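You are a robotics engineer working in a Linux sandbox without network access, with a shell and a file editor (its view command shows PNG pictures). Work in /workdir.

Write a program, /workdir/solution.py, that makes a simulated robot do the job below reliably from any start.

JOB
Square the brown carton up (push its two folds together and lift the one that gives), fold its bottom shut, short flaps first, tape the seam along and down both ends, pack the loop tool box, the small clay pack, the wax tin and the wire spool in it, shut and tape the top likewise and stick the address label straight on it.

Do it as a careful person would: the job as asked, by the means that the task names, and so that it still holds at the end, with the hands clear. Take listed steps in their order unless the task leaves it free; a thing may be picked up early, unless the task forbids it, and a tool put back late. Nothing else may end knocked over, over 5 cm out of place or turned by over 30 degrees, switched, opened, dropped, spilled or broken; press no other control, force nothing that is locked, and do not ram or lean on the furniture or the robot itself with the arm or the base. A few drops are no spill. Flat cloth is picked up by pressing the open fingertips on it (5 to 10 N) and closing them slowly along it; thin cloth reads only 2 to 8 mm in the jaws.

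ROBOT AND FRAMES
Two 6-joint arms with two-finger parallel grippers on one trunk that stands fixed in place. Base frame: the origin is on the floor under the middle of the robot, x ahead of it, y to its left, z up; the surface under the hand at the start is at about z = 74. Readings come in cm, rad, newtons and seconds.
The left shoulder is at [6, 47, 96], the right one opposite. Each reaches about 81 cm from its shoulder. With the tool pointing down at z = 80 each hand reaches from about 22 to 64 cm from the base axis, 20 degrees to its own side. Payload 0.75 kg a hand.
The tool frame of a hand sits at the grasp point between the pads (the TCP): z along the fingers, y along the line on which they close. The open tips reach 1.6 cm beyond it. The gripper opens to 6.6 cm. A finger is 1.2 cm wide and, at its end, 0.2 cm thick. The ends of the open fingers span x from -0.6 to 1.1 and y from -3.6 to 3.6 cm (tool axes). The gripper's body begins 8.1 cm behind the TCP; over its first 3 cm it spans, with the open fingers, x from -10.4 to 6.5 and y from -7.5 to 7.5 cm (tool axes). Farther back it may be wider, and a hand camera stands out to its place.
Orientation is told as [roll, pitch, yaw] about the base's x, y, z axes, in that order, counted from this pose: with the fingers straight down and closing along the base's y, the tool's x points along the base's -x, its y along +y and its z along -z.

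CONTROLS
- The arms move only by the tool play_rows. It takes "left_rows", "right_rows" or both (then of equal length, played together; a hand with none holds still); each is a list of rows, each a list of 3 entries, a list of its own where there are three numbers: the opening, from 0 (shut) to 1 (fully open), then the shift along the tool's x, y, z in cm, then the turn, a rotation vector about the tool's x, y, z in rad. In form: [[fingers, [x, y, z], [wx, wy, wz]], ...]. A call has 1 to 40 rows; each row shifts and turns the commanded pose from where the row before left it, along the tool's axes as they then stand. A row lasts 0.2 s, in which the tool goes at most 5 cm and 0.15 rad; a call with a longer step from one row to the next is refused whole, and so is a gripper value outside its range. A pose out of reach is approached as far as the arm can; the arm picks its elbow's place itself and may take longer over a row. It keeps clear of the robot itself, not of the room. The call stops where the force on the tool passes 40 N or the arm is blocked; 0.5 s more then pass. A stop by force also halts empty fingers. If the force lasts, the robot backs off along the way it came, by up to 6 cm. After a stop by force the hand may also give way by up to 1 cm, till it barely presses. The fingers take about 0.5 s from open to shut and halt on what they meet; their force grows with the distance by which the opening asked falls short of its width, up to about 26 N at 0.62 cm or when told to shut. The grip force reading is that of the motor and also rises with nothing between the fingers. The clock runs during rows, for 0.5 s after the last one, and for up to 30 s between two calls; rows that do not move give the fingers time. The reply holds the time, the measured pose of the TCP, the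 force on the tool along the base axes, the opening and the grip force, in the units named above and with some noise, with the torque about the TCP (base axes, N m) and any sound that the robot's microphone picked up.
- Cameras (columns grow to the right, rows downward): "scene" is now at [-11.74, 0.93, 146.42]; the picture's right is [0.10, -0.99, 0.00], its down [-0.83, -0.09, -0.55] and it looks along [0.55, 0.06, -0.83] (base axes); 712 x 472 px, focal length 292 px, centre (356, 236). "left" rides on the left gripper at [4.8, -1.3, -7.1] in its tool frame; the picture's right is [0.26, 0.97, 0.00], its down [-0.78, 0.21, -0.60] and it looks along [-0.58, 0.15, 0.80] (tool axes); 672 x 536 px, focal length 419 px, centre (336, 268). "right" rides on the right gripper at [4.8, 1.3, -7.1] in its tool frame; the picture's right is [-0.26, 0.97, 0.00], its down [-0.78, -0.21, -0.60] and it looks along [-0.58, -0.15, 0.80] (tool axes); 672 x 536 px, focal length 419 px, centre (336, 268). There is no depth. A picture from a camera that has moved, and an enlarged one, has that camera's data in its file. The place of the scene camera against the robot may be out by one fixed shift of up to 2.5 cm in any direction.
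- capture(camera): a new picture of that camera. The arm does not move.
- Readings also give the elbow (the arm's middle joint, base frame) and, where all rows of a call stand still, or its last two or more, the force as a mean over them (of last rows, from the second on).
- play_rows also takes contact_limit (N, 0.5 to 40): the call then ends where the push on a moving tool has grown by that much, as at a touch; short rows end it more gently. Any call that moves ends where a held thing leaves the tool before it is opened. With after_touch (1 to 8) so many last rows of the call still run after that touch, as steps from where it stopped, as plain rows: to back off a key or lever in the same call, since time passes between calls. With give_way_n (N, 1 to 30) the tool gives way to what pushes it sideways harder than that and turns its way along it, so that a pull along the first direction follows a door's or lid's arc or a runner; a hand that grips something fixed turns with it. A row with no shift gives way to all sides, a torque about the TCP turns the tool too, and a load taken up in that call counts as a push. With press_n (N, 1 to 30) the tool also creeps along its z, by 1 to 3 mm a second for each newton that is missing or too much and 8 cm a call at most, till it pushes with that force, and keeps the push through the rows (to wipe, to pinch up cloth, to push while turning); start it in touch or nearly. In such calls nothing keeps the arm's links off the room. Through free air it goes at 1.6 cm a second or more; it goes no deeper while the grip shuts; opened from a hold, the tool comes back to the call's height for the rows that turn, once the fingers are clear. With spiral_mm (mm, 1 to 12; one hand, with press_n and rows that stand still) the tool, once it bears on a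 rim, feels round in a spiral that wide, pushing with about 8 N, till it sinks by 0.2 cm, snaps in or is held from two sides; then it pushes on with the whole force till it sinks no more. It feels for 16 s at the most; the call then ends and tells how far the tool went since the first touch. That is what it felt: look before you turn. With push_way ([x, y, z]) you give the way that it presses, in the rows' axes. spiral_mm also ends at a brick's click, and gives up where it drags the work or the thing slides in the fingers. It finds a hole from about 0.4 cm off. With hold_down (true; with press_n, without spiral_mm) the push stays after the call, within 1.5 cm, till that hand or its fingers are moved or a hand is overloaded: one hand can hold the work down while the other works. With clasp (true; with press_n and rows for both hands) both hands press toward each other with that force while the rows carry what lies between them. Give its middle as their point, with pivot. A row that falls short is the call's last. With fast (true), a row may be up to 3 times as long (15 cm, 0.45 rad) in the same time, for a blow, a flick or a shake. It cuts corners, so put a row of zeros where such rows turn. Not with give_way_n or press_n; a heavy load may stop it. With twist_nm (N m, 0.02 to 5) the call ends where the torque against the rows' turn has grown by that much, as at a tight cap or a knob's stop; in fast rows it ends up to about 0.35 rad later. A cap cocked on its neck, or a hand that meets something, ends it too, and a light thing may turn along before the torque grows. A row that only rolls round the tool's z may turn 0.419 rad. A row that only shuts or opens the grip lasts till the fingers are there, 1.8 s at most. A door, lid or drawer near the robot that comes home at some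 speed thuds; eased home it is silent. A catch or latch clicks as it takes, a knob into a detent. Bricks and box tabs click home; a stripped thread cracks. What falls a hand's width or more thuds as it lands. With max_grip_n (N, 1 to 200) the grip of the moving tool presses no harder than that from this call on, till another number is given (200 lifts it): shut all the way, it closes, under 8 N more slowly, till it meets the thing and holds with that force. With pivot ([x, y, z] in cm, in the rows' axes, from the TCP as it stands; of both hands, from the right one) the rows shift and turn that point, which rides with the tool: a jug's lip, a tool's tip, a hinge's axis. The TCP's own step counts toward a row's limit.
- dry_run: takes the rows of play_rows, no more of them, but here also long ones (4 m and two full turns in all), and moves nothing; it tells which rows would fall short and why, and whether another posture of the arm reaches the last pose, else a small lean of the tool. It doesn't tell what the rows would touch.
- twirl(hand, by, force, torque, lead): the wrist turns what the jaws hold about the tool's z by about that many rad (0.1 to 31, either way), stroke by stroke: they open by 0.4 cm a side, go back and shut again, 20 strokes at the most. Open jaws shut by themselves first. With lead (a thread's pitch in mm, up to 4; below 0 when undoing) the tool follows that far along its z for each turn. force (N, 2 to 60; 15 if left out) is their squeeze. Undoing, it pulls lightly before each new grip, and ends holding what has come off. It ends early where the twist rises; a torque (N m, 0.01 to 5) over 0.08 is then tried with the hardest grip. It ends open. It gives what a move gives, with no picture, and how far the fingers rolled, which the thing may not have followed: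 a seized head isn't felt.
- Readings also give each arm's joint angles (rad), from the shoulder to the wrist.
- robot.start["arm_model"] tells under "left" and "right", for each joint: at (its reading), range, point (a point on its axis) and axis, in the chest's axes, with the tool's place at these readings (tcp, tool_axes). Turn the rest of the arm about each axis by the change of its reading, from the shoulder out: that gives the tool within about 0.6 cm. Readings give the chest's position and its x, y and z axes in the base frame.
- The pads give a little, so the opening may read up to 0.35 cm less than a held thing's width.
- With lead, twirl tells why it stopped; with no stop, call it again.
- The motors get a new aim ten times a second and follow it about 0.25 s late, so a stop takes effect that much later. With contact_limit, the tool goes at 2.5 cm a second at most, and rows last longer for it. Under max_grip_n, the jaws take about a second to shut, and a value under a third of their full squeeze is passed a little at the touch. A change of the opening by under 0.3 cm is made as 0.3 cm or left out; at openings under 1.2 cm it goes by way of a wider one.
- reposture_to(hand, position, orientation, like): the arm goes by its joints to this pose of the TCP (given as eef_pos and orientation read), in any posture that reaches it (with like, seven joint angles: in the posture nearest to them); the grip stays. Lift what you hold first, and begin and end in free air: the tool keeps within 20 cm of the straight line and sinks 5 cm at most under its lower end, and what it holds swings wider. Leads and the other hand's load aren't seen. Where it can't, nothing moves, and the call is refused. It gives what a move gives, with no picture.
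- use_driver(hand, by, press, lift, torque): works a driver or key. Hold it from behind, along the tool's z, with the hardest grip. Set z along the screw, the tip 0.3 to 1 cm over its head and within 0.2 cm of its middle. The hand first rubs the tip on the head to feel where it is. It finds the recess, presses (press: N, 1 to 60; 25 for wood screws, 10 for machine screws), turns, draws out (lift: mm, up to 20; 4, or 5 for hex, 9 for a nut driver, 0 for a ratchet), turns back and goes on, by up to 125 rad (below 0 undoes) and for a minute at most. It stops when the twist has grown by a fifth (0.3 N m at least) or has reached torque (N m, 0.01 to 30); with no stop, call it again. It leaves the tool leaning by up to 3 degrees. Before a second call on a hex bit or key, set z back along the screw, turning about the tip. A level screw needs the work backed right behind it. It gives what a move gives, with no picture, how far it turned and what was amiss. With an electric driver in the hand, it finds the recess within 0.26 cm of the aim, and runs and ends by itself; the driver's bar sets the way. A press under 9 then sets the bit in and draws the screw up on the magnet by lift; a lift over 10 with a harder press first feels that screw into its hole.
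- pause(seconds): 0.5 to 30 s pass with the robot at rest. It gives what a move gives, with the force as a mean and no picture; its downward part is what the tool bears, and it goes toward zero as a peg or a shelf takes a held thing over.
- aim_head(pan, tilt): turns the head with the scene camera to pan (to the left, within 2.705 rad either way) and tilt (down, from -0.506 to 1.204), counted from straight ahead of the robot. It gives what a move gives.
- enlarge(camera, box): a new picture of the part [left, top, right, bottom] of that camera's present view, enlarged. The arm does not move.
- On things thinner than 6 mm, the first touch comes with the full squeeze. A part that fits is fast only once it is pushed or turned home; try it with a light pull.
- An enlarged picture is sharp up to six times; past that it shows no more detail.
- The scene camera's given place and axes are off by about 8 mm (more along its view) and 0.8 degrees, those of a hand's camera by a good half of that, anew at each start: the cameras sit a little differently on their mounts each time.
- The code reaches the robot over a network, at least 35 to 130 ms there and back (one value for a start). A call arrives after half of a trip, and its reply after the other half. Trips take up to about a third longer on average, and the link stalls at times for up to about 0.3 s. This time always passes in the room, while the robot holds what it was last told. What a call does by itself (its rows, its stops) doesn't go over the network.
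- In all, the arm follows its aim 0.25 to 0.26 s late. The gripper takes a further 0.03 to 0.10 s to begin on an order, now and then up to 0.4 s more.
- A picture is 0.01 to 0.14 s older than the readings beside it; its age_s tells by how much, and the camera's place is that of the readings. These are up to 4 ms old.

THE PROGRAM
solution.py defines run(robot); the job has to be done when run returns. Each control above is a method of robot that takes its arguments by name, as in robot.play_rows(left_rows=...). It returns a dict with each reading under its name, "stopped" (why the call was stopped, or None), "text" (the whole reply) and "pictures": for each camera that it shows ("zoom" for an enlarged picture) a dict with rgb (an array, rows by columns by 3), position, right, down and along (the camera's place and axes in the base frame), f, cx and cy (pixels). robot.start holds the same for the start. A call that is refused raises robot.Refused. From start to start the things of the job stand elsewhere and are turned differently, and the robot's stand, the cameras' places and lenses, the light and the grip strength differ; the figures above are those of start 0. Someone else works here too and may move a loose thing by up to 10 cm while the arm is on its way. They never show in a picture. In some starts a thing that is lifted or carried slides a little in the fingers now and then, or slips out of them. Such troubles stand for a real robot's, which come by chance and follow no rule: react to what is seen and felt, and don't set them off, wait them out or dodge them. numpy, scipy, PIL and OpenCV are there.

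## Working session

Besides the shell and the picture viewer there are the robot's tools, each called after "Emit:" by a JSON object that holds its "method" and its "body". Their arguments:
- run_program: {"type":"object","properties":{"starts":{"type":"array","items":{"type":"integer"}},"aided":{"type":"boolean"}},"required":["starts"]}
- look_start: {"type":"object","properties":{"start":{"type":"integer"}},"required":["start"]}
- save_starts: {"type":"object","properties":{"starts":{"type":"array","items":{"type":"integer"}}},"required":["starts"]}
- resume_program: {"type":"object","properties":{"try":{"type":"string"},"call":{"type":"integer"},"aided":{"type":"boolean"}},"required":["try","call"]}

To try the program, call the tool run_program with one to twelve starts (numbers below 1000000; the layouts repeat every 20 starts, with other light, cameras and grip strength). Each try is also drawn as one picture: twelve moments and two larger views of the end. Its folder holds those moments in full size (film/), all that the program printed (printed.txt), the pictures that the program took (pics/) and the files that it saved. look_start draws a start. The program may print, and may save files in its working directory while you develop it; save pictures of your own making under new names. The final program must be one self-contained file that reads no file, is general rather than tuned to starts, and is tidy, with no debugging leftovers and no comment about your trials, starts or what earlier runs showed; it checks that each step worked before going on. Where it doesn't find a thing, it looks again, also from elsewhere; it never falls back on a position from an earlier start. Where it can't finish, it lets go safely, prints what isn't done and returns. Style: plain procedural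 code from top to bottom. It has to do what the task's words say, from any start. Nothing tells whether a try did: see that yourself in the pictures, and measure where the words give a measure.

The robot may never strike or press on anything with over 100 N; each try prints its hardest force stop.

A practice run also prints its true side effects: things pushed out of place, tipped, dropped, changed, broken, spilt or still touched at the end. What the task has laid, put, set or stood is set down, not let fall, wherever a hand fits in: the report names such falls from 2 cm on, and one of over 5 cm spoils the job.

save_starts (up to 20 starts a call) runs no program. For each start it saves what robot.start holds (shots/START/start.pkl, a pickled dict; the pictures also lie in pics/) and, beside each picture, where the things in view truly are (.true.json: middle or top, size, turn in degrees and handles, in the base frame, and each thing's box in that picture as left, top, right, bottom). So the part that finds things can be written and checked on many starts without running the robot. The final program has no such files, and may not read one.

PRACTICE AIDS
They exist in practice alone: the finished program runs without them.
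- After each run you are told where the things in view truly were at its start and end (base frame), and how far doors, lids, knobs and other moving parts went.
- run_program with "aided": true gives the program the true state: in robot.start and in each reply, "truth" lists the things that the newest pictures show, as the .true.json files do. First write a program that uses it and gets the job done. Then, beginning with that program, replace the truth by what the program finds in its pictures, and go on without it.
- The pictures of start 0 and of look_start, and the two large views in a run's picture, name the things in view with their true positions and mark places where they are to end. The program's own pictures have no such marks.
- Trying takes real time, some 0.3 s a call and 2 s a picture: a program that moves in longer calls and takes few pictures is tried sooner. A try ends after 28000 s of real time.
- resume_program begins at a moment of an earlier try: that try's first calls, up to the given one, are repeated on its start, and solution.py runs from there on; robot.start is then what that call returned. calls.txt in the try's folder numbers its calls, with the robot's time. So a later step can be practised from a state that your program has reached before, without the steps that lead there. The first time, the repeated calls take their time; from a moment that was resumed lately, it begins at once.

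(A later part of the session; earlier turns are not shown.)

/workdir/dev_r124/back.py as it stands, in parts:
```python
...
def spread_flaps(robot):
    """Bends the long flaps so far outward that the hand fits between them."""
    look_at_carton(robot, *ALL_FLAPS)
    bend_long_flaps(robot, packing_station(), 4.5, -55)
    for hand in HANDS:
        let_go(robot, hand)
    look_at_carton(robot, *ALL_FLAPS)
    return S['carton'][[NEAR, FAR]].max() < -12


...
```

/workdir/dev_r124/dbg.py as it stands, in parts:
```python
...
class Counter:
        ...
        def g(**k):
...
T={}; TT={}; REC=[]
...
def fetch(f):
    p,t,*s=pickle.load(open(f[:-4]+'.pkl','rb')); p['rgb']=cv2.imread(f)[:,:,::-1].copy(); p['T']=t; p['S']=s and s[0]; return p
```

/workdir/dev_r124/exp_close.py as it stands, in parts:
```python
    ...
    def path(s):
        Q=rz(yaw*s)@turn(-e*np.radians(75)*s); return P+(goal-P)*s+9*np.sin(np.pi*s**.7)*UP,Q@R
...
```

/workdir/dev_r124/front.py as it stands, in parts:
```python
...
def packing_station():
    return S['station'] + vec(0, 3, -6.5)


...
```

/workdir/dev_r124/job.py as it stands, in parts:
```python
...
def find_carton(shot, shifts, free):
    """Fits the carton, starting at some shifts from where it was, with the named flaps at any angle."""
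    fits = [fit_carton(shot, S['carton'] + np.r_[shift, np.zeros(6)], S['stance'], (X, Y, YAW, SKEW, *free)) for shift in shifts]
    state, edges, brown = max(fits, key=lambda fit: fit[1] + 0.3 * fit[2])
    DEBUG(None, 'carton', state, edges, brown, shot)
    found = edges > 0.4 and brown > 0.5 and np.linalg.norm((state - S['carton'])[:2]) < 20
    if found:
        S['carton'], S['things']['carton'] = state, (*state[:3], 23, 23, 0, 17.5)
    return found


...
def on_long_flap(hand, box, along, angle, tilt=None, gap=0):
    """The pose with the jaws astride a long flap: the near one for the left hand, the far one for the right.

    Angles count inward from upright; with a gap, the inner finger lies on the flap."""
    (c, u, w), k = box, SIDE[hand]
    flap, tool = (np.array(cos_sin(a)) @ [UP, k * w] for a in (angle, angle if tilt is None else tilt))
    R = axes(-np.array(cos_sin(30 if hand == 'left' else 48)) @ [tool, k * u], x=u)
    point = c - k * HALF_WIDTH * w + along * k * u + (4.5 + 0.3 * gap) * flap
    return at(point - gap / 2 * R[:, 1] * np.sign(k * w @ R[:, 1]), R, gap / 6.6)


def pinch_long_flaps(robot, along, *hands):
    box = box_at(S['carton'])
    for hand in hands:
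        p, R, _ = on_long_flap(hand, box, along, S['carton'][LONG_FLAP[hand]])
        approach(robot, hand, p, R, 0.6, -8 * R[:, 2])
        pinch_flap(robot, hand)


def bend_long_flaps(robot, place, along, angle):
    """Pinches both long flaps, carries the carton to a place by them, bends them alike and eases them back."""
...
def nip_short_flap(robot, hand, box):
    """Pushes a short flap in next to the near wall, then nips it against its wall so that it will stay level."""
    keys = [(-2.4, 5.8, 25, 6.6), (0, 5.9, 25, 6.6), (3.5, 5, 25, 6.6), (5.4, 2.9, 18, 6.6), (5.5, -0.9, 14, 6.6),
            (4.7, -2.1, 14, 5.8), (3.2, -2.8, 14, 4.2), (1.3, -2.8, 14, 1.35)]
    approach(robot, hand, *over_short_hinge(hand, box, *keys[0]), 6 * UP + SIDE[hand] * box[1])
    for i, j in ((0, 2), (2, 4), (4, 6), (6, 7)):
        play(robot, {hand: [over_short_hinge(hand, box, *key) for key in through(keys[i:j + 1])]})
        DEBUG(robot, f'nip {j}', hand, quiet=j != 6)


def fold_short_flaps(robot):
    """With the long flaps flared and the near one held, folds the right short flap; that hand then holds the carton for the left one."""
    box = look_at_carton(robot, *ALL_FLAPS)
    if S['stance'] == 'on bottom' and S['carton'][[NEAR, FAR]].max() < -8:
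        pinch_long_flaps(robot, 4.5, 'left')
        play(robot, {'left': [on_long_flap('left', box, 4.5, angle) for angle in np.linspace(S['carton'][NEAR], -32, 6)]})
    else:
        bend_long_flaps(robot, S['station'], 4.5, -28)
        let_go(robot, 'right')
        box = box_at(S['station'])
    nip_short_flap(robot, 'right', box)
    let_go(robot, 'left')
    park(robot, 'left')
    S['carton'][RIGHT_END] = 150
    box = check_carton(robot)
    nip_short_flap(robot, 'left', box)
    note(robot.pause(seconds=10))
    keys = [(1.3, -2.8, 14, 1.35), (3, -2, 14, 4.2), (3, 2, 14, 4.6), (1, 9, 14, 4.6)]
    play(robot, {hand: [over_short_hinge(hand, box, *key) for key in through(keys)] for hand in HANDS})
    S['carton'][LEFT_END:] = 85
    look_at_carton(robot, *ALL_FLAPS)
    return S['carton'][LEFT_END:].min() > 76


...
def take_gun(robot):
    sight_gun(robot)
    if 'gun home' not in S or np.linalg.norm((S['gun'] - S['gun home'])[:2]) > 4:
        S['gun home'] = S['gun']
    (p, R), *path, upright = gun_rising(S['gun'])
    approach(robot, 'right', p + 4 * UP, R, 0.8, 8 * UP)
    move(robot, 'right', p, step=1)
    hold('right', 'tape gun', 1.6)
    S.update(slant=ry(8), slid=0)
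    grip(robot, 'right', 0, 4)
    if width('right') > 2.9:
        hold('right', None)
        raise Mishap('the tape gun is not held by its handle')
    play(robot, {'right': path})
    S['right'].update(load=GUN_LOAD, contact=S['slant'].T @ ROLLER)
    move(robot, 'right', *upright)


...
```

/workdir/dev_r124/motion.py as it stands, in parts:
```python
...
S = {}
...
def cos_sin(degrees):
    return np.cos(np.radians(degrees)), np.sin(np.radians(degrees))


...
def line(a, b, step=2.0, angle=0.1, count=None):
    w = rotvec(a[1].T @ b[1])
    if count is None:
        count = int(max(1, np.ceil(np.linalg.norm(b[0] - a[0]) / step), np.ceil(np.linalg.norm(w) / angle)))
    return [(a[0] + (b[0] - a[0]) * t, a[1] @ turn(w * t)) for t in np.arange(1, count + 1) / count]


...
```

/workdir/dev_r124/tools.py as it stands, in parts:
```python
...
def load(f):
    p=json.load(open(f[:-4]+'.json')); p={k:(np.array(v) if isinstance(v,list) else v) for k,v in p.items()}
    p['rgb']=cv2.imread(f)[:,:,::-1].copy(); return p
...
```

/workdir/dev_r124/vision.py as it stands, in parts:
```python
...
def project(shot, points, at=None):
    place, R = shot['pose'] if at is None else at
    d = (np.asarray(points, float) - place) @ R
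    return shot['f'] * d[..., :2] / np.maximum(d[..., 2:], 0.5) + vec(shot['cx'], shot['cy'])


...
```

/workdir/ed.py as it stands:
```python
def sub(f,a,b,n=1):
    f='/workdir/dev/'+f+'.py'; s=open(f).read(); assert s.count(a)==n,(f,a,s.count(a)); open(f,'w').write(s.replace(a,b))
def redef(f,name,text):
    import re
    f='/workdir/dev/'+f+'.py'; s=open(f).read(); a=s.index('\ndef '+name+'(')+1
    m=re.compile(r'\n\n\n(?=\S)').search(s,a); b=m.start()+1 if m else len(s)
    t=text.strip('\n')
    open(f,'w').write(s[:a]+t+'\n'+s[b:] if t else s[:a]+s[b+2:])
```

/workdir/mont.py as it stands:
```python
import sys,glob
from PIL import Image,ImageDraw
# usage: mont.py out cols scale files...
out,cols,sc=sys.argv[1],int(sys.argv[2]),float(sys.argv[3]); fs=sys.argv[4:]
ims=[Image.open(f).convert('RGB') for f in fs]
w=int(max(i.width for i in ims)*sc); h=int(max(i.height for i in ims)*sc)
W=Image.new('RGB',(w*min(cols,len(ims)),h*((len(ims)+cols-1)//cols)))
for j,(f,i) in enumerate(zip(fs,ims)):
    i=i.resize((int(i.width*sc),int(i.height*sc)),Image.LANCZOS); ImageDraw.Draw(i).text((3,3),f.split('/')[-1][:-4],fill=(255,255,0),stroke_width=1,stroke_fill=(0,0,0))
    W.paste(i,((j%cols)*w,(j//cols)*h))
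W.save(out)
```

```bash
cd /workdir && cat > tl.sh <<'E'
#!/bin/bash
# tl.sh run : taping summary
for d in runs/$1; do echo -n "${d##*start}: "; grep -a "note slant\|note tint\|MISHAP\|== .* tape\|tape wall\|tape cut" $d/log.txt | python3 -c "
import sys,re
o=[]
for l in sys.stdin:
    n=[float(x) for x in re.findall(r'-?\d+\.?\d*',l.split(']',1)[-1] if l[0]=='[' else l)]
    if 'slant' in l: o.append(f's{n[0]:.0f}/{-n[1]-3.2:.1f}')
    elif 'tint' in l: o.append('['+''.join('#' if x>1.2 else '.' for x in n)+']')
    elif 'tape wall' in l: o.append('W'+re.search(r' w ([\d.]+)',l)[1]); g=n[-1]
    elif 'MISHAP' in l and ('gun' in l or 'roller' in l or 'reach' in l): o.append('!'+l.split('MISHAP')[1].strip()[4:34]+'!')
    elif l.startswith('=='): o.append(f'| g{g:.0f} '+l.split()[1]+' '+l.split('gun')[-1].strip()+'\n   ')
print(*o[:90])"; done
E
chmod +x tl.sh; ./tl.sh "124_*" | cut -c1-420
```

```text
41: s8/-0.8 W2.18 s6/-0.2 s7/0.2 W2.45 s4/1.1 [#########] [###] [###] | g32 done [49.0, -48.9] 4.0
   
43: s10/0.2 W2.21 s8/0.8 s9/0.9 W2.52 s7/1.6 [#########] [###] [###] | g33 done [48.4, -48.3] 5.0
    s10/-0.4 W2.18 s5/0.3 s5/0.5 W2.55 s4/1.1 [#########] [###] [###] | g34 done [48.6, -48.4] 5.0
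   
46: s6/-0.3 W2.47 s4/0.7 s5/0.6 W2.77 !tape gun is not in the right h! [#########] [###] [###] | g20 done [41.1, -48.4] 71.0
    !tape gun is not where it was! [.........] [..#] [..#] !tape gun is not where it was! [.........] [..#] [..#] !tape gun is not where it was! [.........] [..#] [..#] !tape gun is not where it was! [.........] [..#] [..#] !tape gun is not where it was! [.........] [..#] [..#] !tape gun is not where it was! [.........] [..#] [..#] !tape gun is not where it was! | g20 FAILED [34.1, -59.9] 76.0
   
49: s9/-0.3 W2.24 s6/0.6 s9/0.5 W2.78 s7/1.2 [#########] [###] [###] | g26 done [43.8, -43.0] 7.0
    s10/-0.2 W2.24 s7/0.5 s8/0.5 W2.78 s7/1.3 [#########] [###] [###] | g26 done [43.7, -42.9] 7.0
   
50: s9/0.4 W2.17 s7/1.3 s8/1.3 W2.51 s6/1.9 [#########] [#..] [###] s6/0.8 s6/0.8 s7/0.8 W2.51 s6/1.4 [#########] [#..] [###] s9/0.2 s9/0.3 s9/0.3 W2.55 !tape gun is not in the right h! [#########] [###] [###] | g33 done [35.4, -47.2] 120.0
    !tape gun is not where it was! [.........] [..#] [..#] !tape gun was not found! [.........] [..#] [..#] !tape gun was not found! [.........] [..#] [..#] !tape gun was not found! [.........] [..#] [..#] !tape gun was not found! [.........] [..#] [..#] !tape gun was not found! [.........] [..#] [..#] !tape gun was not found! | g33 FAILED [35.4, -47.2] 120.0
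   
52: s9/-1.0 W2.16 s5/-0.2 s8/-0.2 W2.48 s5/0.4 [#########] [###] [###] | g33 done [49.6, -43.5] 6.0
    s10/-1.0 W2.16 s7/-0.4 s8/-0.3 W2.68 s6/0.4 [#########] [###] [###] | g32 done [49.8, -43.3] 5.0
   
55: s9/-0.3 W2.17 s5/0.4 s6/0.4 W2.59 s5/1.0 [#########] [###] [###] | g33 done [44.0, -48.3] 7.0
    s9/-0.4 W2.17 s5/0.3 s6/0.3 W2.62 s5/1.0 [#########] [###] [###] | g32 done [44.0, -48.2] 6.0
   
57: s9/-0.5 W2.41 s6/0.4 s6/0.8 W2.58 s4/1.4 [#########] [###] [###] | g23 done [48.9, -48.1] 6.0
    s11/-0.1 W2.41 s6/0.9 s10/0.7 W2.75 s7/2.0 [####.####] [###] [###] s9/-0.8 s9/-0.8 s10/-0.7 W2.81 s8/0.2 [#########] [###] [###] | g24 done [49.1, -47.8] 5.0
   
58: s12/-0.5 W2.38 s6/0.4 s8/0.4 W2.42 s4/0.8 [#########] [###] [###] | g32 done [49.0, -47.9] 6.0
    s10/-0.6 W2.42 s5/0.3 s6/0.3 W2.54 s4/0.9 [#########] [###] [###] | g33 done [48.7, -48.3] 7.0
   
59: s17/-0.6 W2.38 s7/0.2 s9/0.4 W2.7 s7/1.0 [#########] [###] [...] s8/-0.1 W2.41 s5/0.0 s10/0.0 W2.73 s7/0.8 [#########] [###] [###] | g22 done [43.5, -43.2] 6.0
    s6/0.0 W2.41 s5/-0.2 s8/-0.1 W2.73 s5/0.7 [#########] [###] [###] | g22 done [43.9, -43.2] 6.0
   
60: s35/-2.5 !tape gun has slid in the jaws! s27/-2.5 [.........] [...] [...] s11/-0.1 W2.21 s8/0.6 s8/0.6 W2.45 s6/1.4 [#########] [##.] [###] s9/-0.1 s11/-0.4 s11/-0.4 W2.38 s8/0.4 [#########] [##.] [###] s6/0.2 s8/-0.2 s8/-0.1 W2.58 s5/0.9 [#########] [###] [###] | g33 done [57.4, -37.7] 6.0
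    s9/-0.3 W2.18 s4/0.8 s4/0.8 W2.55 s4/1.6 [#########] [###] [###] | g33 done [58.3, -37.3] 9.0
   
64: s8/-0.1 W2.24 s6/0.9 s8/0.7 W2.58 s6/1.4 !tape gun is not in the right h! [###......] [.##] [###] s6/-0.1 s6/-0.1 s9/-0.2 W2.64 s6/0.7 [###......] [.##] [###] s10/-0.1 s10/-0.2 s11/-0.2 W2.64 s8/0.6 [#########] [###] [###] | g25 done [56.2, -48.5] 5.0
    s9/0.1 W2.22 s7/1.0 s9/0.8 W2.7 s6/2.3 [####.....] [.##] [###] s6/0.5 s6/0.5 s8/0.3 W2.76 s6/1.7 [####.....] [.##] [###] s10/-0.5 s10/-0.6 s11/-0.6 W2.8 s9/0.3 [#########] [###] [###] | g25 done [56.3, -48.6] 5.0
   
```

```bash
cd /workdir && ls runs/124_start50 | head -20; grep -a -A4 "MISHAP the tape gun is not in" runs/113_*/log.txt runs/124_start50/log.txt runs/1[01]*/log.txt -h | sed 's/  */ /g; s/ q \[.*\]//; s/ er \[[^]]*\]//' | grep -v "at l\|^--\|carton" | cut -c1-130 | sort -u; grep -a -l "MISHAP the tape gun is not in" runs/*/log.txt; ls runs/124_start46/o | grep -i "mishap\|gun"; ls runs/124_start50/o | grep -i "mishap\|gun"; ls runs/124_start64/o | grep -i "mishap\|gun"
```

```text
calls.txt
ck_0.pkl
ck_1.pkl
ck_10.pkl
ck_11.pkl
ck_12.pkl
ck_13.pkl
ck_14.pkl
ck_15.pkl
ck_16.pkl
ck_2.pkl
ck_3.pkl
ck_4.pkl
ck_5.pkl
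ck_6.pkl
ck_7.pkl
ck_8.pkl
ck_9.pkl
film
film.png
== FAILED 16 tape the top tries 3 call 831 t 1723.9 gun [32.9, -43.4] 55.0
[338] MISHAP the tape gun is not in the right hand
[338] at r tip [ 44.8 -50.7 107.3] e [-2.1 6.1 5.3] F [-1. 0. -0.] w 0.0
[354] gun 0.63 [ 45.8 -66. 75.5] ('err', array([ 0.1, -9. ]), 0)
[597] MISHAP the tape gun is not in the right hand
[597] at r tip [ 44.5 -42.4 108.6] e [-1.4 4.2 6.4] F [-0. -0. 1.] w 0.0
[814] MISHAP the tape gun is not in the right hand
[814] at r tip [ 41.5 -33.9 94.3] e [ 0.2 0.6 -6.7] F [ 1. 1. -3.] w 0.0
where return_gun:368 < tape_seam:547
where return_gun:369 < tape_seam:521
where roll_on:400 < tape_right_wall:461 < tape_seam:511
runs/112_start48/log.txt
runs/113_start39/log.txt
runs/124_start46/log.txt
runs/124_start50/log.txt
runs/124_start64/log.txt
0257_gun.jpg
0316_mishap.jpg
0351_mishap.jpg
0448_mishap.jpg
0676_gun.jpg
0679_gun.jpg
0680_mishap.jpg
0725_gun.jpg
0726_mishap.jpg
0771_gun.jpg
0772_mishap.jpg
0816_gun.jpg
0817_mishap.jpg
0859_gun.jpg
0860_mishap.jpg
0902_gun.jpg
0903_mishap.jpg
0948_gun.jpg
0949_mishap.jpg
0114_mishap.jpg
0341_gun.jpg
0447_gun.jpg
0546_gun.jpg
0598_mishap.jpg
0880_gun.jpg
0881_mishap.jpg
0912_gun.jpg
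0913_gun.jpg
0914_gun.jpg
0918_gun.jpg
0922_gun.jpg
0926_gun.jpg
0927_mishap.jpg
0954_gun.jpg
0955_gun.jpg
0956_gun.jpg
0960_gun.jpg
0964_gun.jpg
0968_gun.jpg
0969_mishap.jpg
0996_gun.jpg
0997_gun.jpg
0998_gun.jpg
1002_gun.jpg
1006_gun.jpg
1010_gun.jpg
1011_mishap.jpg
1038_gun.jpg
1039_gun.jpg
1040_gun.jpg
1044_gun.jpg
1048_gun.jpg
1052_gun.jpg
1053_mishap.jpg
1080_gun.jpg
1081_gun.jpg
1082_gun.jpg
1086_gun.jpg
1090_gun.jpg
1094_gun.jpg
1095_mishap.jpg
1122_gun.jpg
1123_gun.jpg
1124_gun.jpg
1128_gun.jpg
1132_gun.jpg
1136_gun.jpg
1137_mishap.jpg
0096_mishap.jpg
0340_gun.jpg
0404_mishap.jpg
0456_gun.jpg
0555_gun.jpg
0765_mishap.jpg
0926_gun.jpg
1016_gun.jpg
1102_gun.jpg
```

```bash
cd /workdir && ls runs/112_start48/o | grep mishap | head -3; ls runs/113_start39/o | grep mishap; python3 - <<'E'
import cv2,glob,numpy as np
fs=['runs/124_start46/o/0316_mishap.jpg','runs/124_start50/o/0598_mishap.jpg','runs/124_start64/o/0404_mishap.jpg',sorted(glob.glob('runs/112_start48/o/03*mishap.jpg'))[0],sorted(glob.glob('runs/113_start39/o/*mishap.jpg'))[-1],'runs/124_start46/o/0680_mishap.jpg']
ims=[]
for f in fs:
    im=cv2.imread(f); h,w=im.shape[:2]; print(f,im.shape); ims.append(cv2.resize(im[:int(h*.8),w//2:],(440,470)))
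cv2.imwrite('v/a.png',np.vstack([np.hstack(ims[:3]),np.hstack(ims[3:])]))
E
sed -n '305,318p' runs/124_start46/calls.txt | cut -c1-150
```

```text
0339_mishap.jpg
0375_mishap.jpg
0420_mishap.jpg
0815_mishap.jpg
runs/124_start46/o/0316_mishap.jpg (472, 712, 3)
runs/124_start50/o/0598_mishap.jpg (472, 712, 3)
runs/124_start64/o/0404_mishap.jpg (472, 712, 3)
runs/112_start48/o/0339_mishap.jpg (472, 712, 3)
runs/113_start39/o/0815_mishap.jpg (472, 712, 3)
runs/124_start46/o/0680_mishap.jpg (472, 712, 3)
305 655.2 s play_rows
306 659.1 s play_rows
307 660.5 s play_rows
308 662.2 s play_rows
309 663.8 s play_rows
310 668.1 s play_rows
311 670.3 s play_rows
312 672.2 s play_rows
313 673.8 s play_rows
314 678.7 s play_rows
315 681.4 s play_rows
316 681.5 s enlarge
317 682.4 s reposture_to
318 683.2 s reposture_to
```

View /workdir/v/a.png

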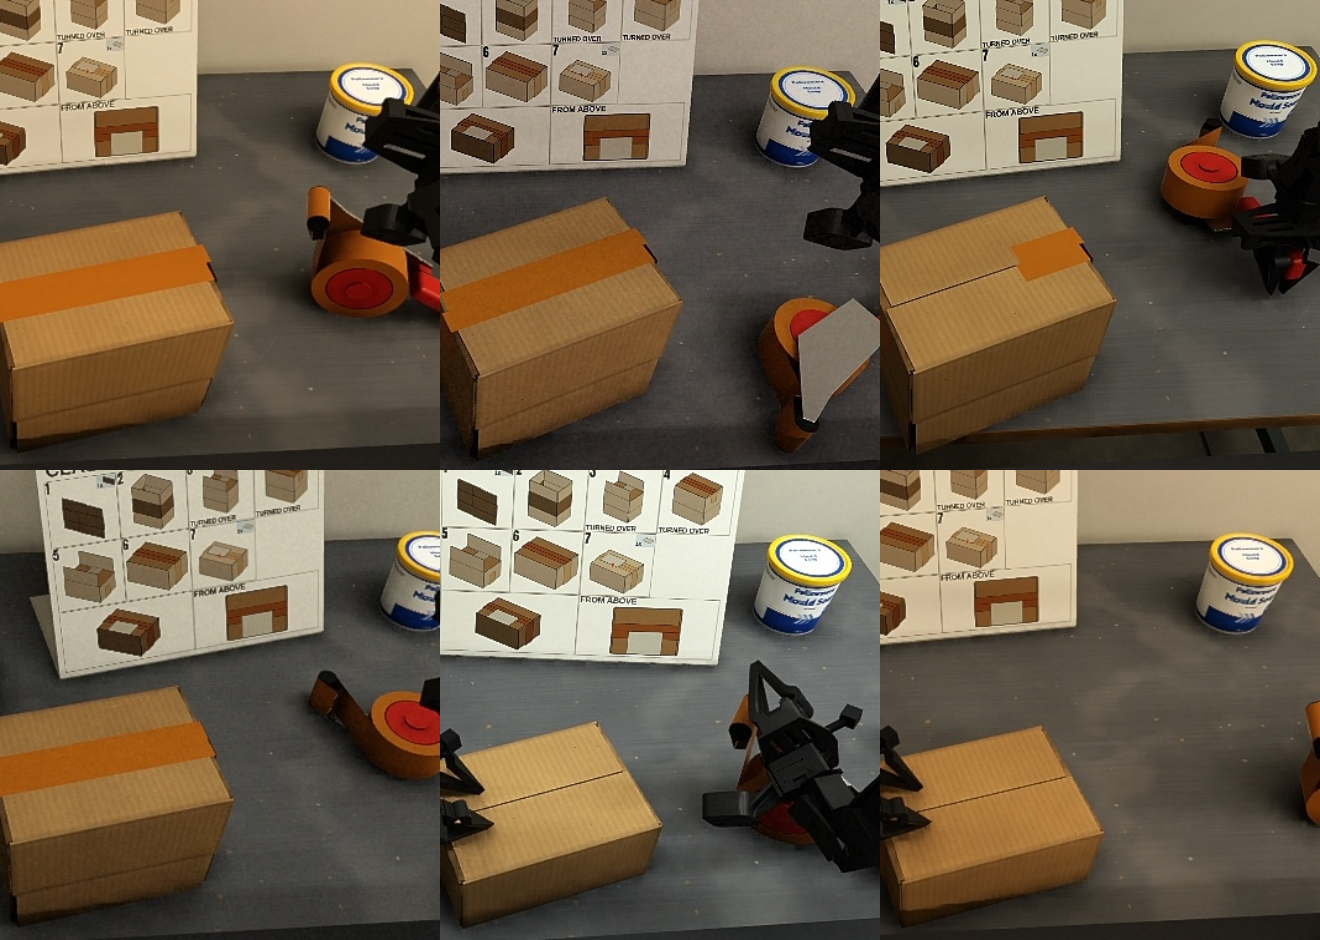

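```bash
cd /workdir && f(){ sed 's/  */ /g; s/ er \[[^]]*\]//; s/array//g' | grep -av "^ *File\|~~~\|held thing left" | cut -c1-${CUT:-150}; }; echo 41; grep -a -B7 -A12 "passed its limit" runs/124_start41/log.txt | f | grep -av "MISHAP stopped"| head -22; echo 43; grep -a -B4 -A6 "STOP.*passed its limit" runs/124_start43/log.txt | f | grep -av "MISHAP stopped"; echo 60; grep -a -B4 -A6 "STOP.*passed its limit" runs/124_start60/log.txt | f| grep -av "MISHAP stopped"
```

```text
41
[394] carton [ 33. -10.4 13.1 -3. 90. 90. 90. 90. ] 0.58 1.00 
[403] clasp l tip [27.9 0.5 81.3] e [-0.2 0.1 -0.2] F [-4. 14. 4.] w 0.82 q [1. 0.5 2. 2. 0.4 0.8]
[403] clasp r tip [ 33.7 -22.1 81.9] e [ 0.3 -0.2 0.3] F [ 0. -18. 12.] w 6.56 q [ 0.1 0.8 2.1 1.4 1.5 -2.9]
[408] note stances [85.3 77.4 89.1]
[411] carton [ 33.6 -10.2 13.5 3.2 0. 0. 0. 0. ] 0.62 0.99 rt0
== done 8 turn it over tries 3 call 411 t 882.1
[414] carton [ 33.6 -10.2 13.9 2.6 -0.5 -1. -0.5 -1.5] 0.62 0.99 rt0
 [426] STOP stopped in row 1 (right hand): the force on the tool passed its limit at 48 N (the readings are from after the stop); the commanded pose i
[426] at l tip [25.1 -7.6 88. ] e [ 0.1 0.1 -0.3] F [ 1. 2. -0.] w 0.24 q [ 1.2 0.5 1.5 0.1 0.6 -0.2]
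[426] at r tip [ 41.8 -12.2 89.1] e [-0.3 0.5 0.8] F [-0. 0. -0.] w 3.13 q [0.4 0.5 1.7 1. 1.1 1.2]
where grip:311 < pinch_flap:68 < pinch_long_flaps:149 < bend_long_flaps:154 < spread_flaps:14
[446] carton [ 33.6 -10.3 12.8 3. 0. -1. 0. 4. ] 0.61 0.99 rt6
[467] carton [ 34.4 -9. 5.9 2.2 -30. -40.5 1. 7.5] 0.65 0.99 rt10
== done 9 spread its long flaps tries 2 call 467 t 989.4
[470] carton [ 34.4 -9. 5.5 2.8 -30. -41.5 0. 7.5] 0.64 0.99 rt10
[471] loop tool box 0.83 0.87 [ 43.2 27.4 -78.9] ('err', ([0. , 0.6]), 0)
[471] grasp loop tool box [ 43.2 27.4 -78.9] 1.7 [16 0 0]
[475] loop tool box 0.80 0.84 [ 43.2 27. -79.2] ('err', ([-0. , 0.2]), 0)
[482] loop tool box there 0.76 [ 43.2 27. -79.2] ('err', ([-0. , 0.2]), 0)
width 3.71
43
[508] down l tip [30.5 -8.8 80. ] e [-0.1 -0.2 0.5] F [ 1. -2. 3.] w 4.89 q [ 1.1 0.9 1. 0.3 1.1 -0.4]
packed wax tin 0.069 {'loop tool box': 0.091, 'clay pack': 0.114, 'wire spool': 0.082, 'wax tin': 0.069} [30.7, -8.3, 79.2]
== done 13 pack the wax tin tries 1 call 514 t 1063.1
[517] carton [ 33.5 -7.6 11.9 2.4 -23. -27.5 0.5 -3. ] 0.59 0.82 rt-2
 [531] STOP stopped in row 10 (right hand): the force on the tool passed its limit at 50 N (the readings are from after the stop); the commanded pose 
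[531] at l tip [22.5 -5.4 87.7] e [-0.2 -0.1 0.1] F [-2. 4. 4.] w 0.23 q [ 1.5 0.5 1.7 -0.9 0.7 0.6]
[531] at r tip [ 30.8 -17. 84.6] e [0.4 0.1 3.3] F [ 0. -1. 6.] w 6.58 q [0.7 0.2 2.1 0.6 0.7 0.1]
where nip_short_flap:182 < fold_short_flaps:196
[551] carton [ 33.5 -7.6 12.2 2.8 -24. -26. -1.5 35. ] 0.55 0.76 
60
== done 2 make room tries 2 call 104 t 204.5
[107] goal flat is [ 47. -9.7 -109.1]
[115] goal flat is [ 37.9 -12.7 -87.8]
[124] goal flat is [ 37.6 -12.5 -81.7]
 [132] STOP stopped in row 16 (right hand): the force on the tool passed its limit at 40 N (the readings are from after the stop); the commanded pose 
[132] at l tip [35. 6.3 74.3] e [0.1 0.1 0.1] F [ 1. 1. -0.] w 5.0 q [0.8 0.6 2. 1.6 0.4 1. ]
[132] at r tip [ 39.3 -22.3 87.2] e [ 1.5 -8.3 -0. ] F [2. 0. 1.] w 5.0 q [ 0.6 0.3 1.8 0.1 1. -1.1]
where both:269 < push_open:285 < square_up:343
[152] carton [ 37. -15.1 6.9 -67.5 0. 0. 0. 0. ] 0.59 1.00 rb0 bb0
[169] carton [ 36.5 -12.3 7.9 -20.6 0. 0. 0. 0. ] 0.58 1.00 rb0 bb0
```

```bash
cd /workdir && f(){ sed 's/  */ /g; s/ er \[[^]]*\]//; s/array//g; s/ q \[.*//' | grep -av "^ *File\|~~~\|held thing left" | cut -c1-${CUT:-130}; }; awk '/== done 13/{p=1} p{print}' runs/124_start41/log.txt | f | head -24; grep -a "carton \[" runs/124_start41/log.txt | sed -n '/^\[467/,/^\[6[0-9][0-9]/p' | f | head -7; ls runs/124_start41/o | tr '\n' ' ' | grep -o "04[2-9][0-9]_[a-z]*.jpg\|0[5-7][0-9][0-9]_\(mishap\|carton\).jpg" | tr '\n' ' '
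```

```text
== done 13 pack the wax tin tries 3 call 638 t 1257.2
[641] carton [ 34.1 -8.6 9.2 2.1 -28.5 -22. -1. 8.5] 0.60 0.78 rt10
[650] nip 6 r tip [ 30.7 -18.9 80.1] e [-0.1 0.3 0.2] F [0. 4. 4.] w 4.08
[656] carton [ 34.4 -8.3 8.7 2.1 -28.5 -22. -1. 150. ] 0.60 0.77 rt164 rb90 bb90 bt-27 fb90 ft-74 lb90
[663] nip 6 l tip [29.7 0.4 80.7] e [-0. -0.6 0.6] F [ 3. -7. -0.] w 4.18
[670] carton [ 34.4 -8.1 7.2 2.8 -29. -21.5 92.5 88.5] 0.65 0.85 
== done 14 fold the top's short flaps tries 1 call 670 t 1347.2
[673] carton [ 34.4 -8.2 7.2 2.8 -29. -21.5 92.5 88.5] 0.65 0.85 
[683] MISHAP the flap is not in the right hand
[683] at l tip [23.8 -2.6 87.6] e [-0. 0.3 -0.1] F [ 0. -2. 0.] w 0.24
[683] at r tip [ 44.4 -13.5 88. ] e [-0.1 -0. 0. ] F [-5. -2. 1.] w 0.0
where grip:311 < pinch_flap:68 < pinch_long_flaps:149 < bend_long_flaps:154 < fold_long_flaps:233
[703] carton [ 34.4 -8.1 7.2 2.8 -29.5 -21. 92.5 88.5] 0.65 0.85 
[712] MISHAP the flap is not in the right hand
[712] at l tip [24. -2.7 87.7] e [ 0.1 0.2 -0. ] F [ 1. -2. -0.] w 0.24
[712] at r tip [ 44.4 -13.4 87.8] e [-0. -0. -0.2] F [-1. -0. 2.] w 0.0
where grip:311 < pinch_flap:68 < pinch_long_flaps:149 < bend_long_flaps:154 < fold_long_flaps:233
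[732] carton [ 34.5 -7.9 6.4 2.6 -30. -21. 92.5 88.5] 0.66 0.85 
[741] MISHAP the flap is not in the right hand
[741] at l tip [23.9 -2.6 88. ] e [-0. -0.1 0.3] F [ 0. -0. 0.] w 0.24
[741] at r tip [ 44.3 -13.3 87.9] e [-0.1 0. -0.1] F [-1. -1. 1.] w 0.0
where grip:311 < pinch_flap:68 < pinch_long_flaps:149 < bend_long_flaps:154 < fold_long_flaps:233
== FAILED 15 fold the top's long flaps tries 3 call 758 t 1497.9
[467] carton [ 34.4 -9. 5.9 2.2 -30. -40.5 1. 7.5] 0.65 0.99 rt10
[470] carton [ 34.4 -9. 5.5 2.8 -30. -41.5 0. 7.5] 0.64 0.99 rt10
[499] carton [ 34.4 -9. 5.5 2.8 -30. -41.5 0. 7.5] 0.64 0.85 rt10
[528] carton [ 34.4 -9. 5.9 2.2 -30. -42.5 0.5 8. ] 0.65 0.82 rt10
[559] carton [ 34.4 -9. 5.9 2.4 -29. -42. 0.5 8. ] 0.63 0.79 rt10
[586] carton [ 34.4 -9. 5.9 2.4 -29. -42. -2.5 8. ] 0.62 0.80 rt10
[611] carton [ 34.1 -8.5 9.4 1.1 -28.5 -21.5 0. 7.5] 0.60 0.77 rt10
0427_mishap.jpg 0446_carton.jpg 0467_carton.jpg 0470_carton.jpg 0475_looptoolbox.jpg 0482_looptoolboxthere.jpg 0496_packed.jpg 0499_carton.jpg 0528_carton.jpg 0559_carton.jpg 0569_mishap.jpg 0586_carton.jpg 0611_carton.jpg 0641_carton.jpg 0656_carton.jpg 0670_carton.jpg 0673_carton.jpg 0684_mishap.jpg 0703_carton.jpg 0713_mishap.jpg 0732_carton.jpg 0742_mishap.jpg 
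```

```bash
cd /workdir && o=runs/124_start41/o; python3 mont.py v/a.png 3 0.62 $o/0427_mishap.jpg $o/0467_carton.jpg $o/0569_mishap.jpg $o/0586_carton.jpg $o/0611_carton.jpg $o/0673_carton.jpg; awk '/^\[559\]/{p=1} p{print} /^\[611\]/{exit}' runs/124_start41/log.txt | sed 's/  */ /g; s/ er \[[^]]*\]//; s/array//g; s/ q \[.*//' | grep -av "held thing" | cut -c1-120; for d in runs/124_start4[369] runs/124_start5*; do grep -a -B1 "== done 9" $d/log.txt | head -1 | sed 's/  */ /g' | cut -c1-70; done
```

```text
[559] carton [ 34.4 -9. 5.9 2.4 -29. -42. 0.5 8. ] 0.63 0.79 rt10
[560] wax tin 0.77 0.56 [ 48.1 14.1 -80. ] ('err', ([0.1, 0.5]), 19)
[560] grasp wax tin [ 48.1 14.1 160. ] 1.8 [16 0 0]
[564] wax tin 0.76 0.57 [ 48.2 13.9 -80. ] ('err', ([0.2, 0.3]), 19)
[568] wax tin there -1.00 [ 48.2 13.9 -80. ] ('err', ([-2. , 8.7]), 14)
[568] MISHAP the wax tin has been moved
[568] at l tip [48.5 14. 79.2] e [-0. 0.2 -0.2] F [ 1. -1. 2.] w 6.6
[568] at r tip [ 24.4 -55.1 108.3] e [-0.3 -0.1 -0.1] F [ 0. -0. -0.] w 3.23
where pick:119 < pack:70
[586] carton [ 34.4 -9. 5.9 2.4 -29. -42. -2.5 8. ] 0.62 0.80 rt10
[587] wax tin 0.52 0.44 [ 50.5 5.6 -80. ] ('err', ([0.2, 0.4]), 14)
[587] grasp wax tin [ 50.5 5.6 180. ] 1.3 [ 0. 14. -0.]
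[591] wax tin 0.76 0.49 [ 50.4 5.6 -80. ] ('err', ([0.1, 0.4]), 14)
[598] wax tin there 0.51 [ 50.4 5.6 -80. ] ('err', ([0.1, 0.4]), 14)
width 5.0
[602] goal wax tin [ 48. 13.9 240. ]
[611] carton [ 34.1 -8.5 9.4 1.1 -28.5 -21.5 0. 7.5] 0.60 0.77 rt10
[394] carton [ 33.5 -7.6 12.1 2.6 -24. -26.5 0.5 -3. ] 0.64 0.99 rt-2
[430] carton [ 34.1 -7.6 12.1 2.6 -24. -20. -0.5 -2. ] 0.62 0.99 rt-2
[408] carton [ 33.4 -7.8 12.1 2.4 -24. -29.5 0.5 -3.5] 0.64 0.99 rt-2
[682] carton [ 34.4 -8.4 10.4 2.2 -28. -29.5 0.5 -2.5] 0.64 0.98 rt-1
[481] carton [ 33.6 -7.5 13.6 2.2 -25. -25.5 -0.5 -2. ] 0.62 0.99 rt-1
[417] carton [ 33.8 -7.8 11.5 1.9 -27. -26.5 0. -3.5] 0.62 0.99 rt-1
[428] carton [ 34. -7.4 12.2 2.8 -27. -23. -2. -3. ] 0.61 0.99 rt-1
[462] carton [ 33.9 -7.9 10.8 2.1 -22.5 -25.5 0.5 -2.5] 0.62 0.99 rt-2
[522] carton [ 33.5 -7.5 10. 0.4 -24. -27.5 -1. -3. ] 0.62 0.99 rt-2
```

View /workdir/v/a.png

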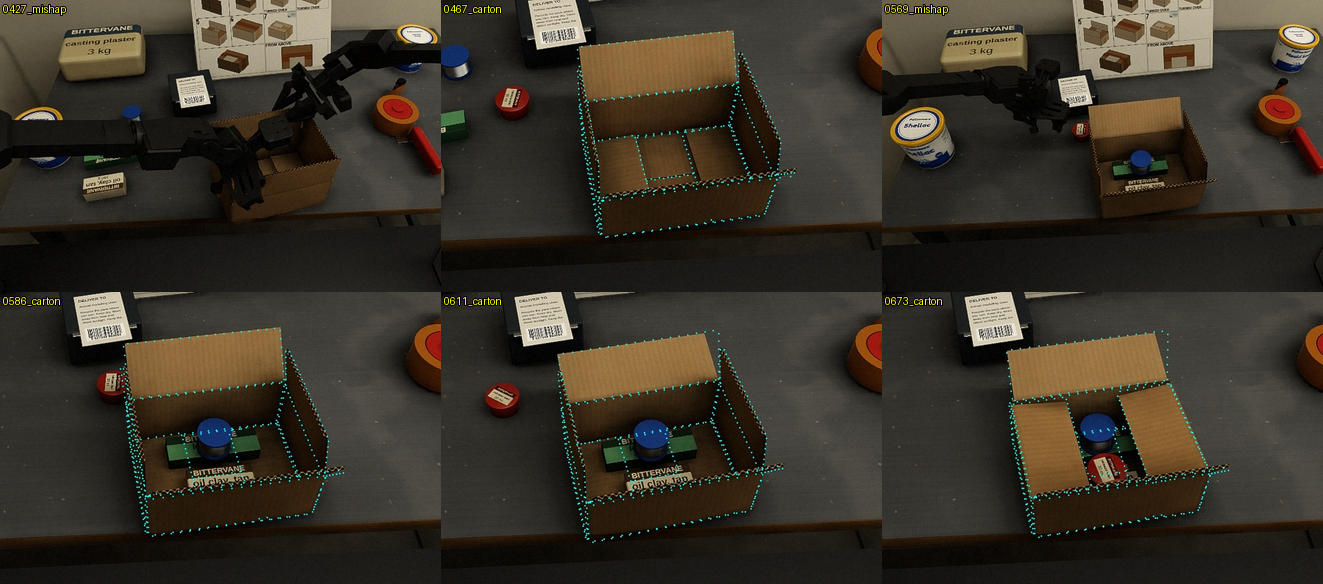

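```bash
cd /workdir && cat > /tmp/e.py <<'E'
import sys; sys.path.insert(0,'/workdir')
from ed import *
sub('job',"""        S['carton'], S['things']['carton'] = state, (*state[:3], 23, 23, 0, 17.5)
""","""        flare = FLAP * cos_sin(max(28, -state[NEAR], -state[FAR]))[1]
        S['carton'], S['things']['carton'] = state, (*state[:3], WIDTH + 1 + 2 * flare, LENGTH + 1, 0, 17.5)
""")
sub('job',"point = c - k * HALF_WIDTH * w + along * k * u +","point = c - k * HALF_WIDTH * w + (0.5 + along * k) * u +")
sub('job',"pinch_long_flaps(robot, 4.5, 'left')","pinch_long_flaps(robot, 4, 'left')")
sub('job',"on_long_flap('left', box, 4.5, angle)","on_long_flap('left', box, 4, angle)")
sub('job',"bend_long_flaps(robot, S['station'], 4.5, -28)","bend_long_flaps(robot, S['station'], 4, -28)")
sub('back',"packing_station(), 4.5, -55)","packing_station(), 4, -55)")
sub('job',"(5.4, 2.9, 18, 6.6), (5.5, -0.9, 14, 6.6),\n            (4.7, -2.1, 14, 5.8)","(5, 2.9, 18, 6.6), (5.1, -0.9, 14, 6.6),\n            (4.6, -2.1, 14, 5.8)")
sub('job',"""    if 'gun home' not in S or np.linalg.norm((S['gun'] - S['gun home'])[:2]) > 4:
        S['gun home'] = S['gun']
""","""    S.setdefault('gun home', S['gun'])
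""")
E
python3 /tmp/e.py; python3 dev/mock.py "[2,6]"; s=runs/124_start50/s; t=runs/124_start46/s; python3 mont.py v/a.png 3 0.62 $s/0880_gun.png $s/0918_gun.png $s/0922_gun.png $t/0676_gun.png $t/0679_gun.png runs/124_start49/s/$(ls runs/124_start49/s | grep gun.png | head -1)
```

```text
The carton is packed, taped and labelled.
2 calls 462 rows 4409 skew -15 
The carton is packed, taped and labelled.
6 calls 462 rows 4407 skew 0 
```

View /workdir/v/a.png

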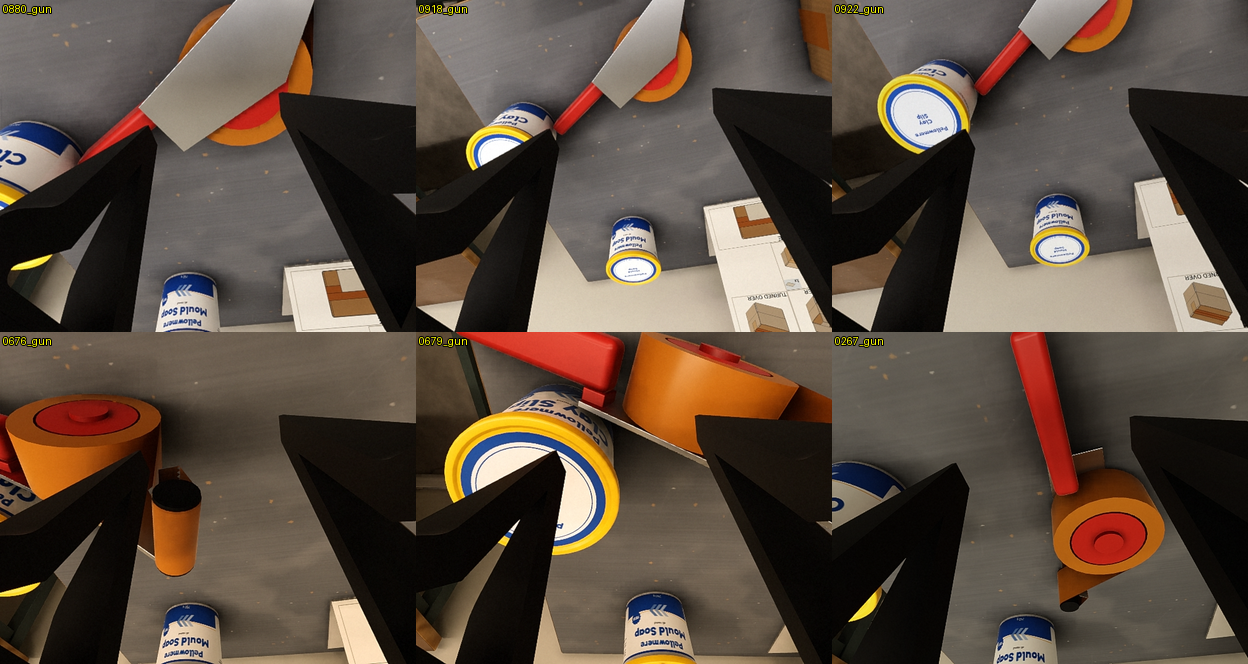

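```bash
cd /workdir && cat > /tmp/pl.py <<'E'
import sys; sys.path.insert(0,'/workdir/dev')
from dbg import *
s=fetch('runs/124_start50/s/0918_gun.png'); print(s['T'].get('red tape gun'))
def rect(s,z,c,yaw):
    a=np.arange(-24,16,.05); b=np.arange(-10,10,.05); g=np.stack(np.meshgrid(a,b,[0],indexing='xy'),-1)[:,:,0]
    P=g@rz(yaw).T+vec(*c,z); uv=project(s,P).astype(np.float32)-.5
    im=cv2.remap(s['rgb'][:,:,::-1].copy(),uv[...,0],uv[...,1],cv2.INTER_LINEAR)
    for x in range(-20,16,5): cv2.line(im,(int((x+24)*20),0),(int((x+24)*20),400),(0,255,255) if x else (255,255,0),1)
    for y in range(-5,10,5): cv2.line(im,(0,int((y+10)*20)),(800,int((y+10)*20)),(0,255,255) if y else (255,255,0),1)
    return im
f=[fetch(f'runs/124_start50/s/{n}_gun.png') for n in('0918',)]
import pickle
ck=pickle.load(open('runs/124_start50/ck_7.pkl','rb')); g=ck[3]['red tape gun']; print(g)
c=np.array(g['centre'][:2]); h=np.array(g['handles'][0][:2]); 
n=fetch('runs/124_start49/s/0267_gun.png'); ck=pickle.load(open('runs/124_start49/ck_1.pkl','rb')); g0=ck[3]['red tape gun']; print(g0,ck[1]['gun'])
G=ck[1]['gun']; print('centre in gun frame',(rz(G[2])@DOWN).T@(vec(*g0['centre'])-vec(*G[:2],76.3)),'handle',(rz(G[2])@DOWN).T@(vec(*g0['handles'][0])-vec(*G[:2],76.3)))
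yaw=g['yaw']+180; o=h-4*rz(yaw)[:2,0]
cv2.imwrite('v/a.png',np.vstack([rect(f[0],79.3,o,yaw),rect(f[0],77.8,o,yaw)]))
E
python3 /tmp/pl.py
```

```text
{'name': 'red tape gun', 'centre': [35.4, -47.2, 76.7], 'size': [30.7, 12.5, 5.8], 'yaw': 120.0, 'tilt': 176, 'foot_top_z': [72.7, 80.8], 'handles': [[38.7, -56.1, 76.1]]}
{'name': 'red tape gun', 'centre': [35.4, -47.2, 76.7], 'size': [30.7, 12.5, 5.8], 'yaw': 120.0, 'tilt': 176, 'foot_top_z': [72.7, 80.8], 'handles': [[38.7, -56.1, 76.1]]}
{'name': 'red tape gun', 'centre': [43.4, -43.3, 76.9], 'size': [30.7, 12.5, 5.8], 'yaw': 5.0, 'tilt': 0, 'foot_top_z': [74.0, 79.8], 'handles': [[34.2, -45.8, 76.9]]} [ 38.87 -45.27   5.  ]
centre in gun frame [-4.68  1.57 -0.6 ] handle [ 4.7  -0.12 -0.6 ]
```

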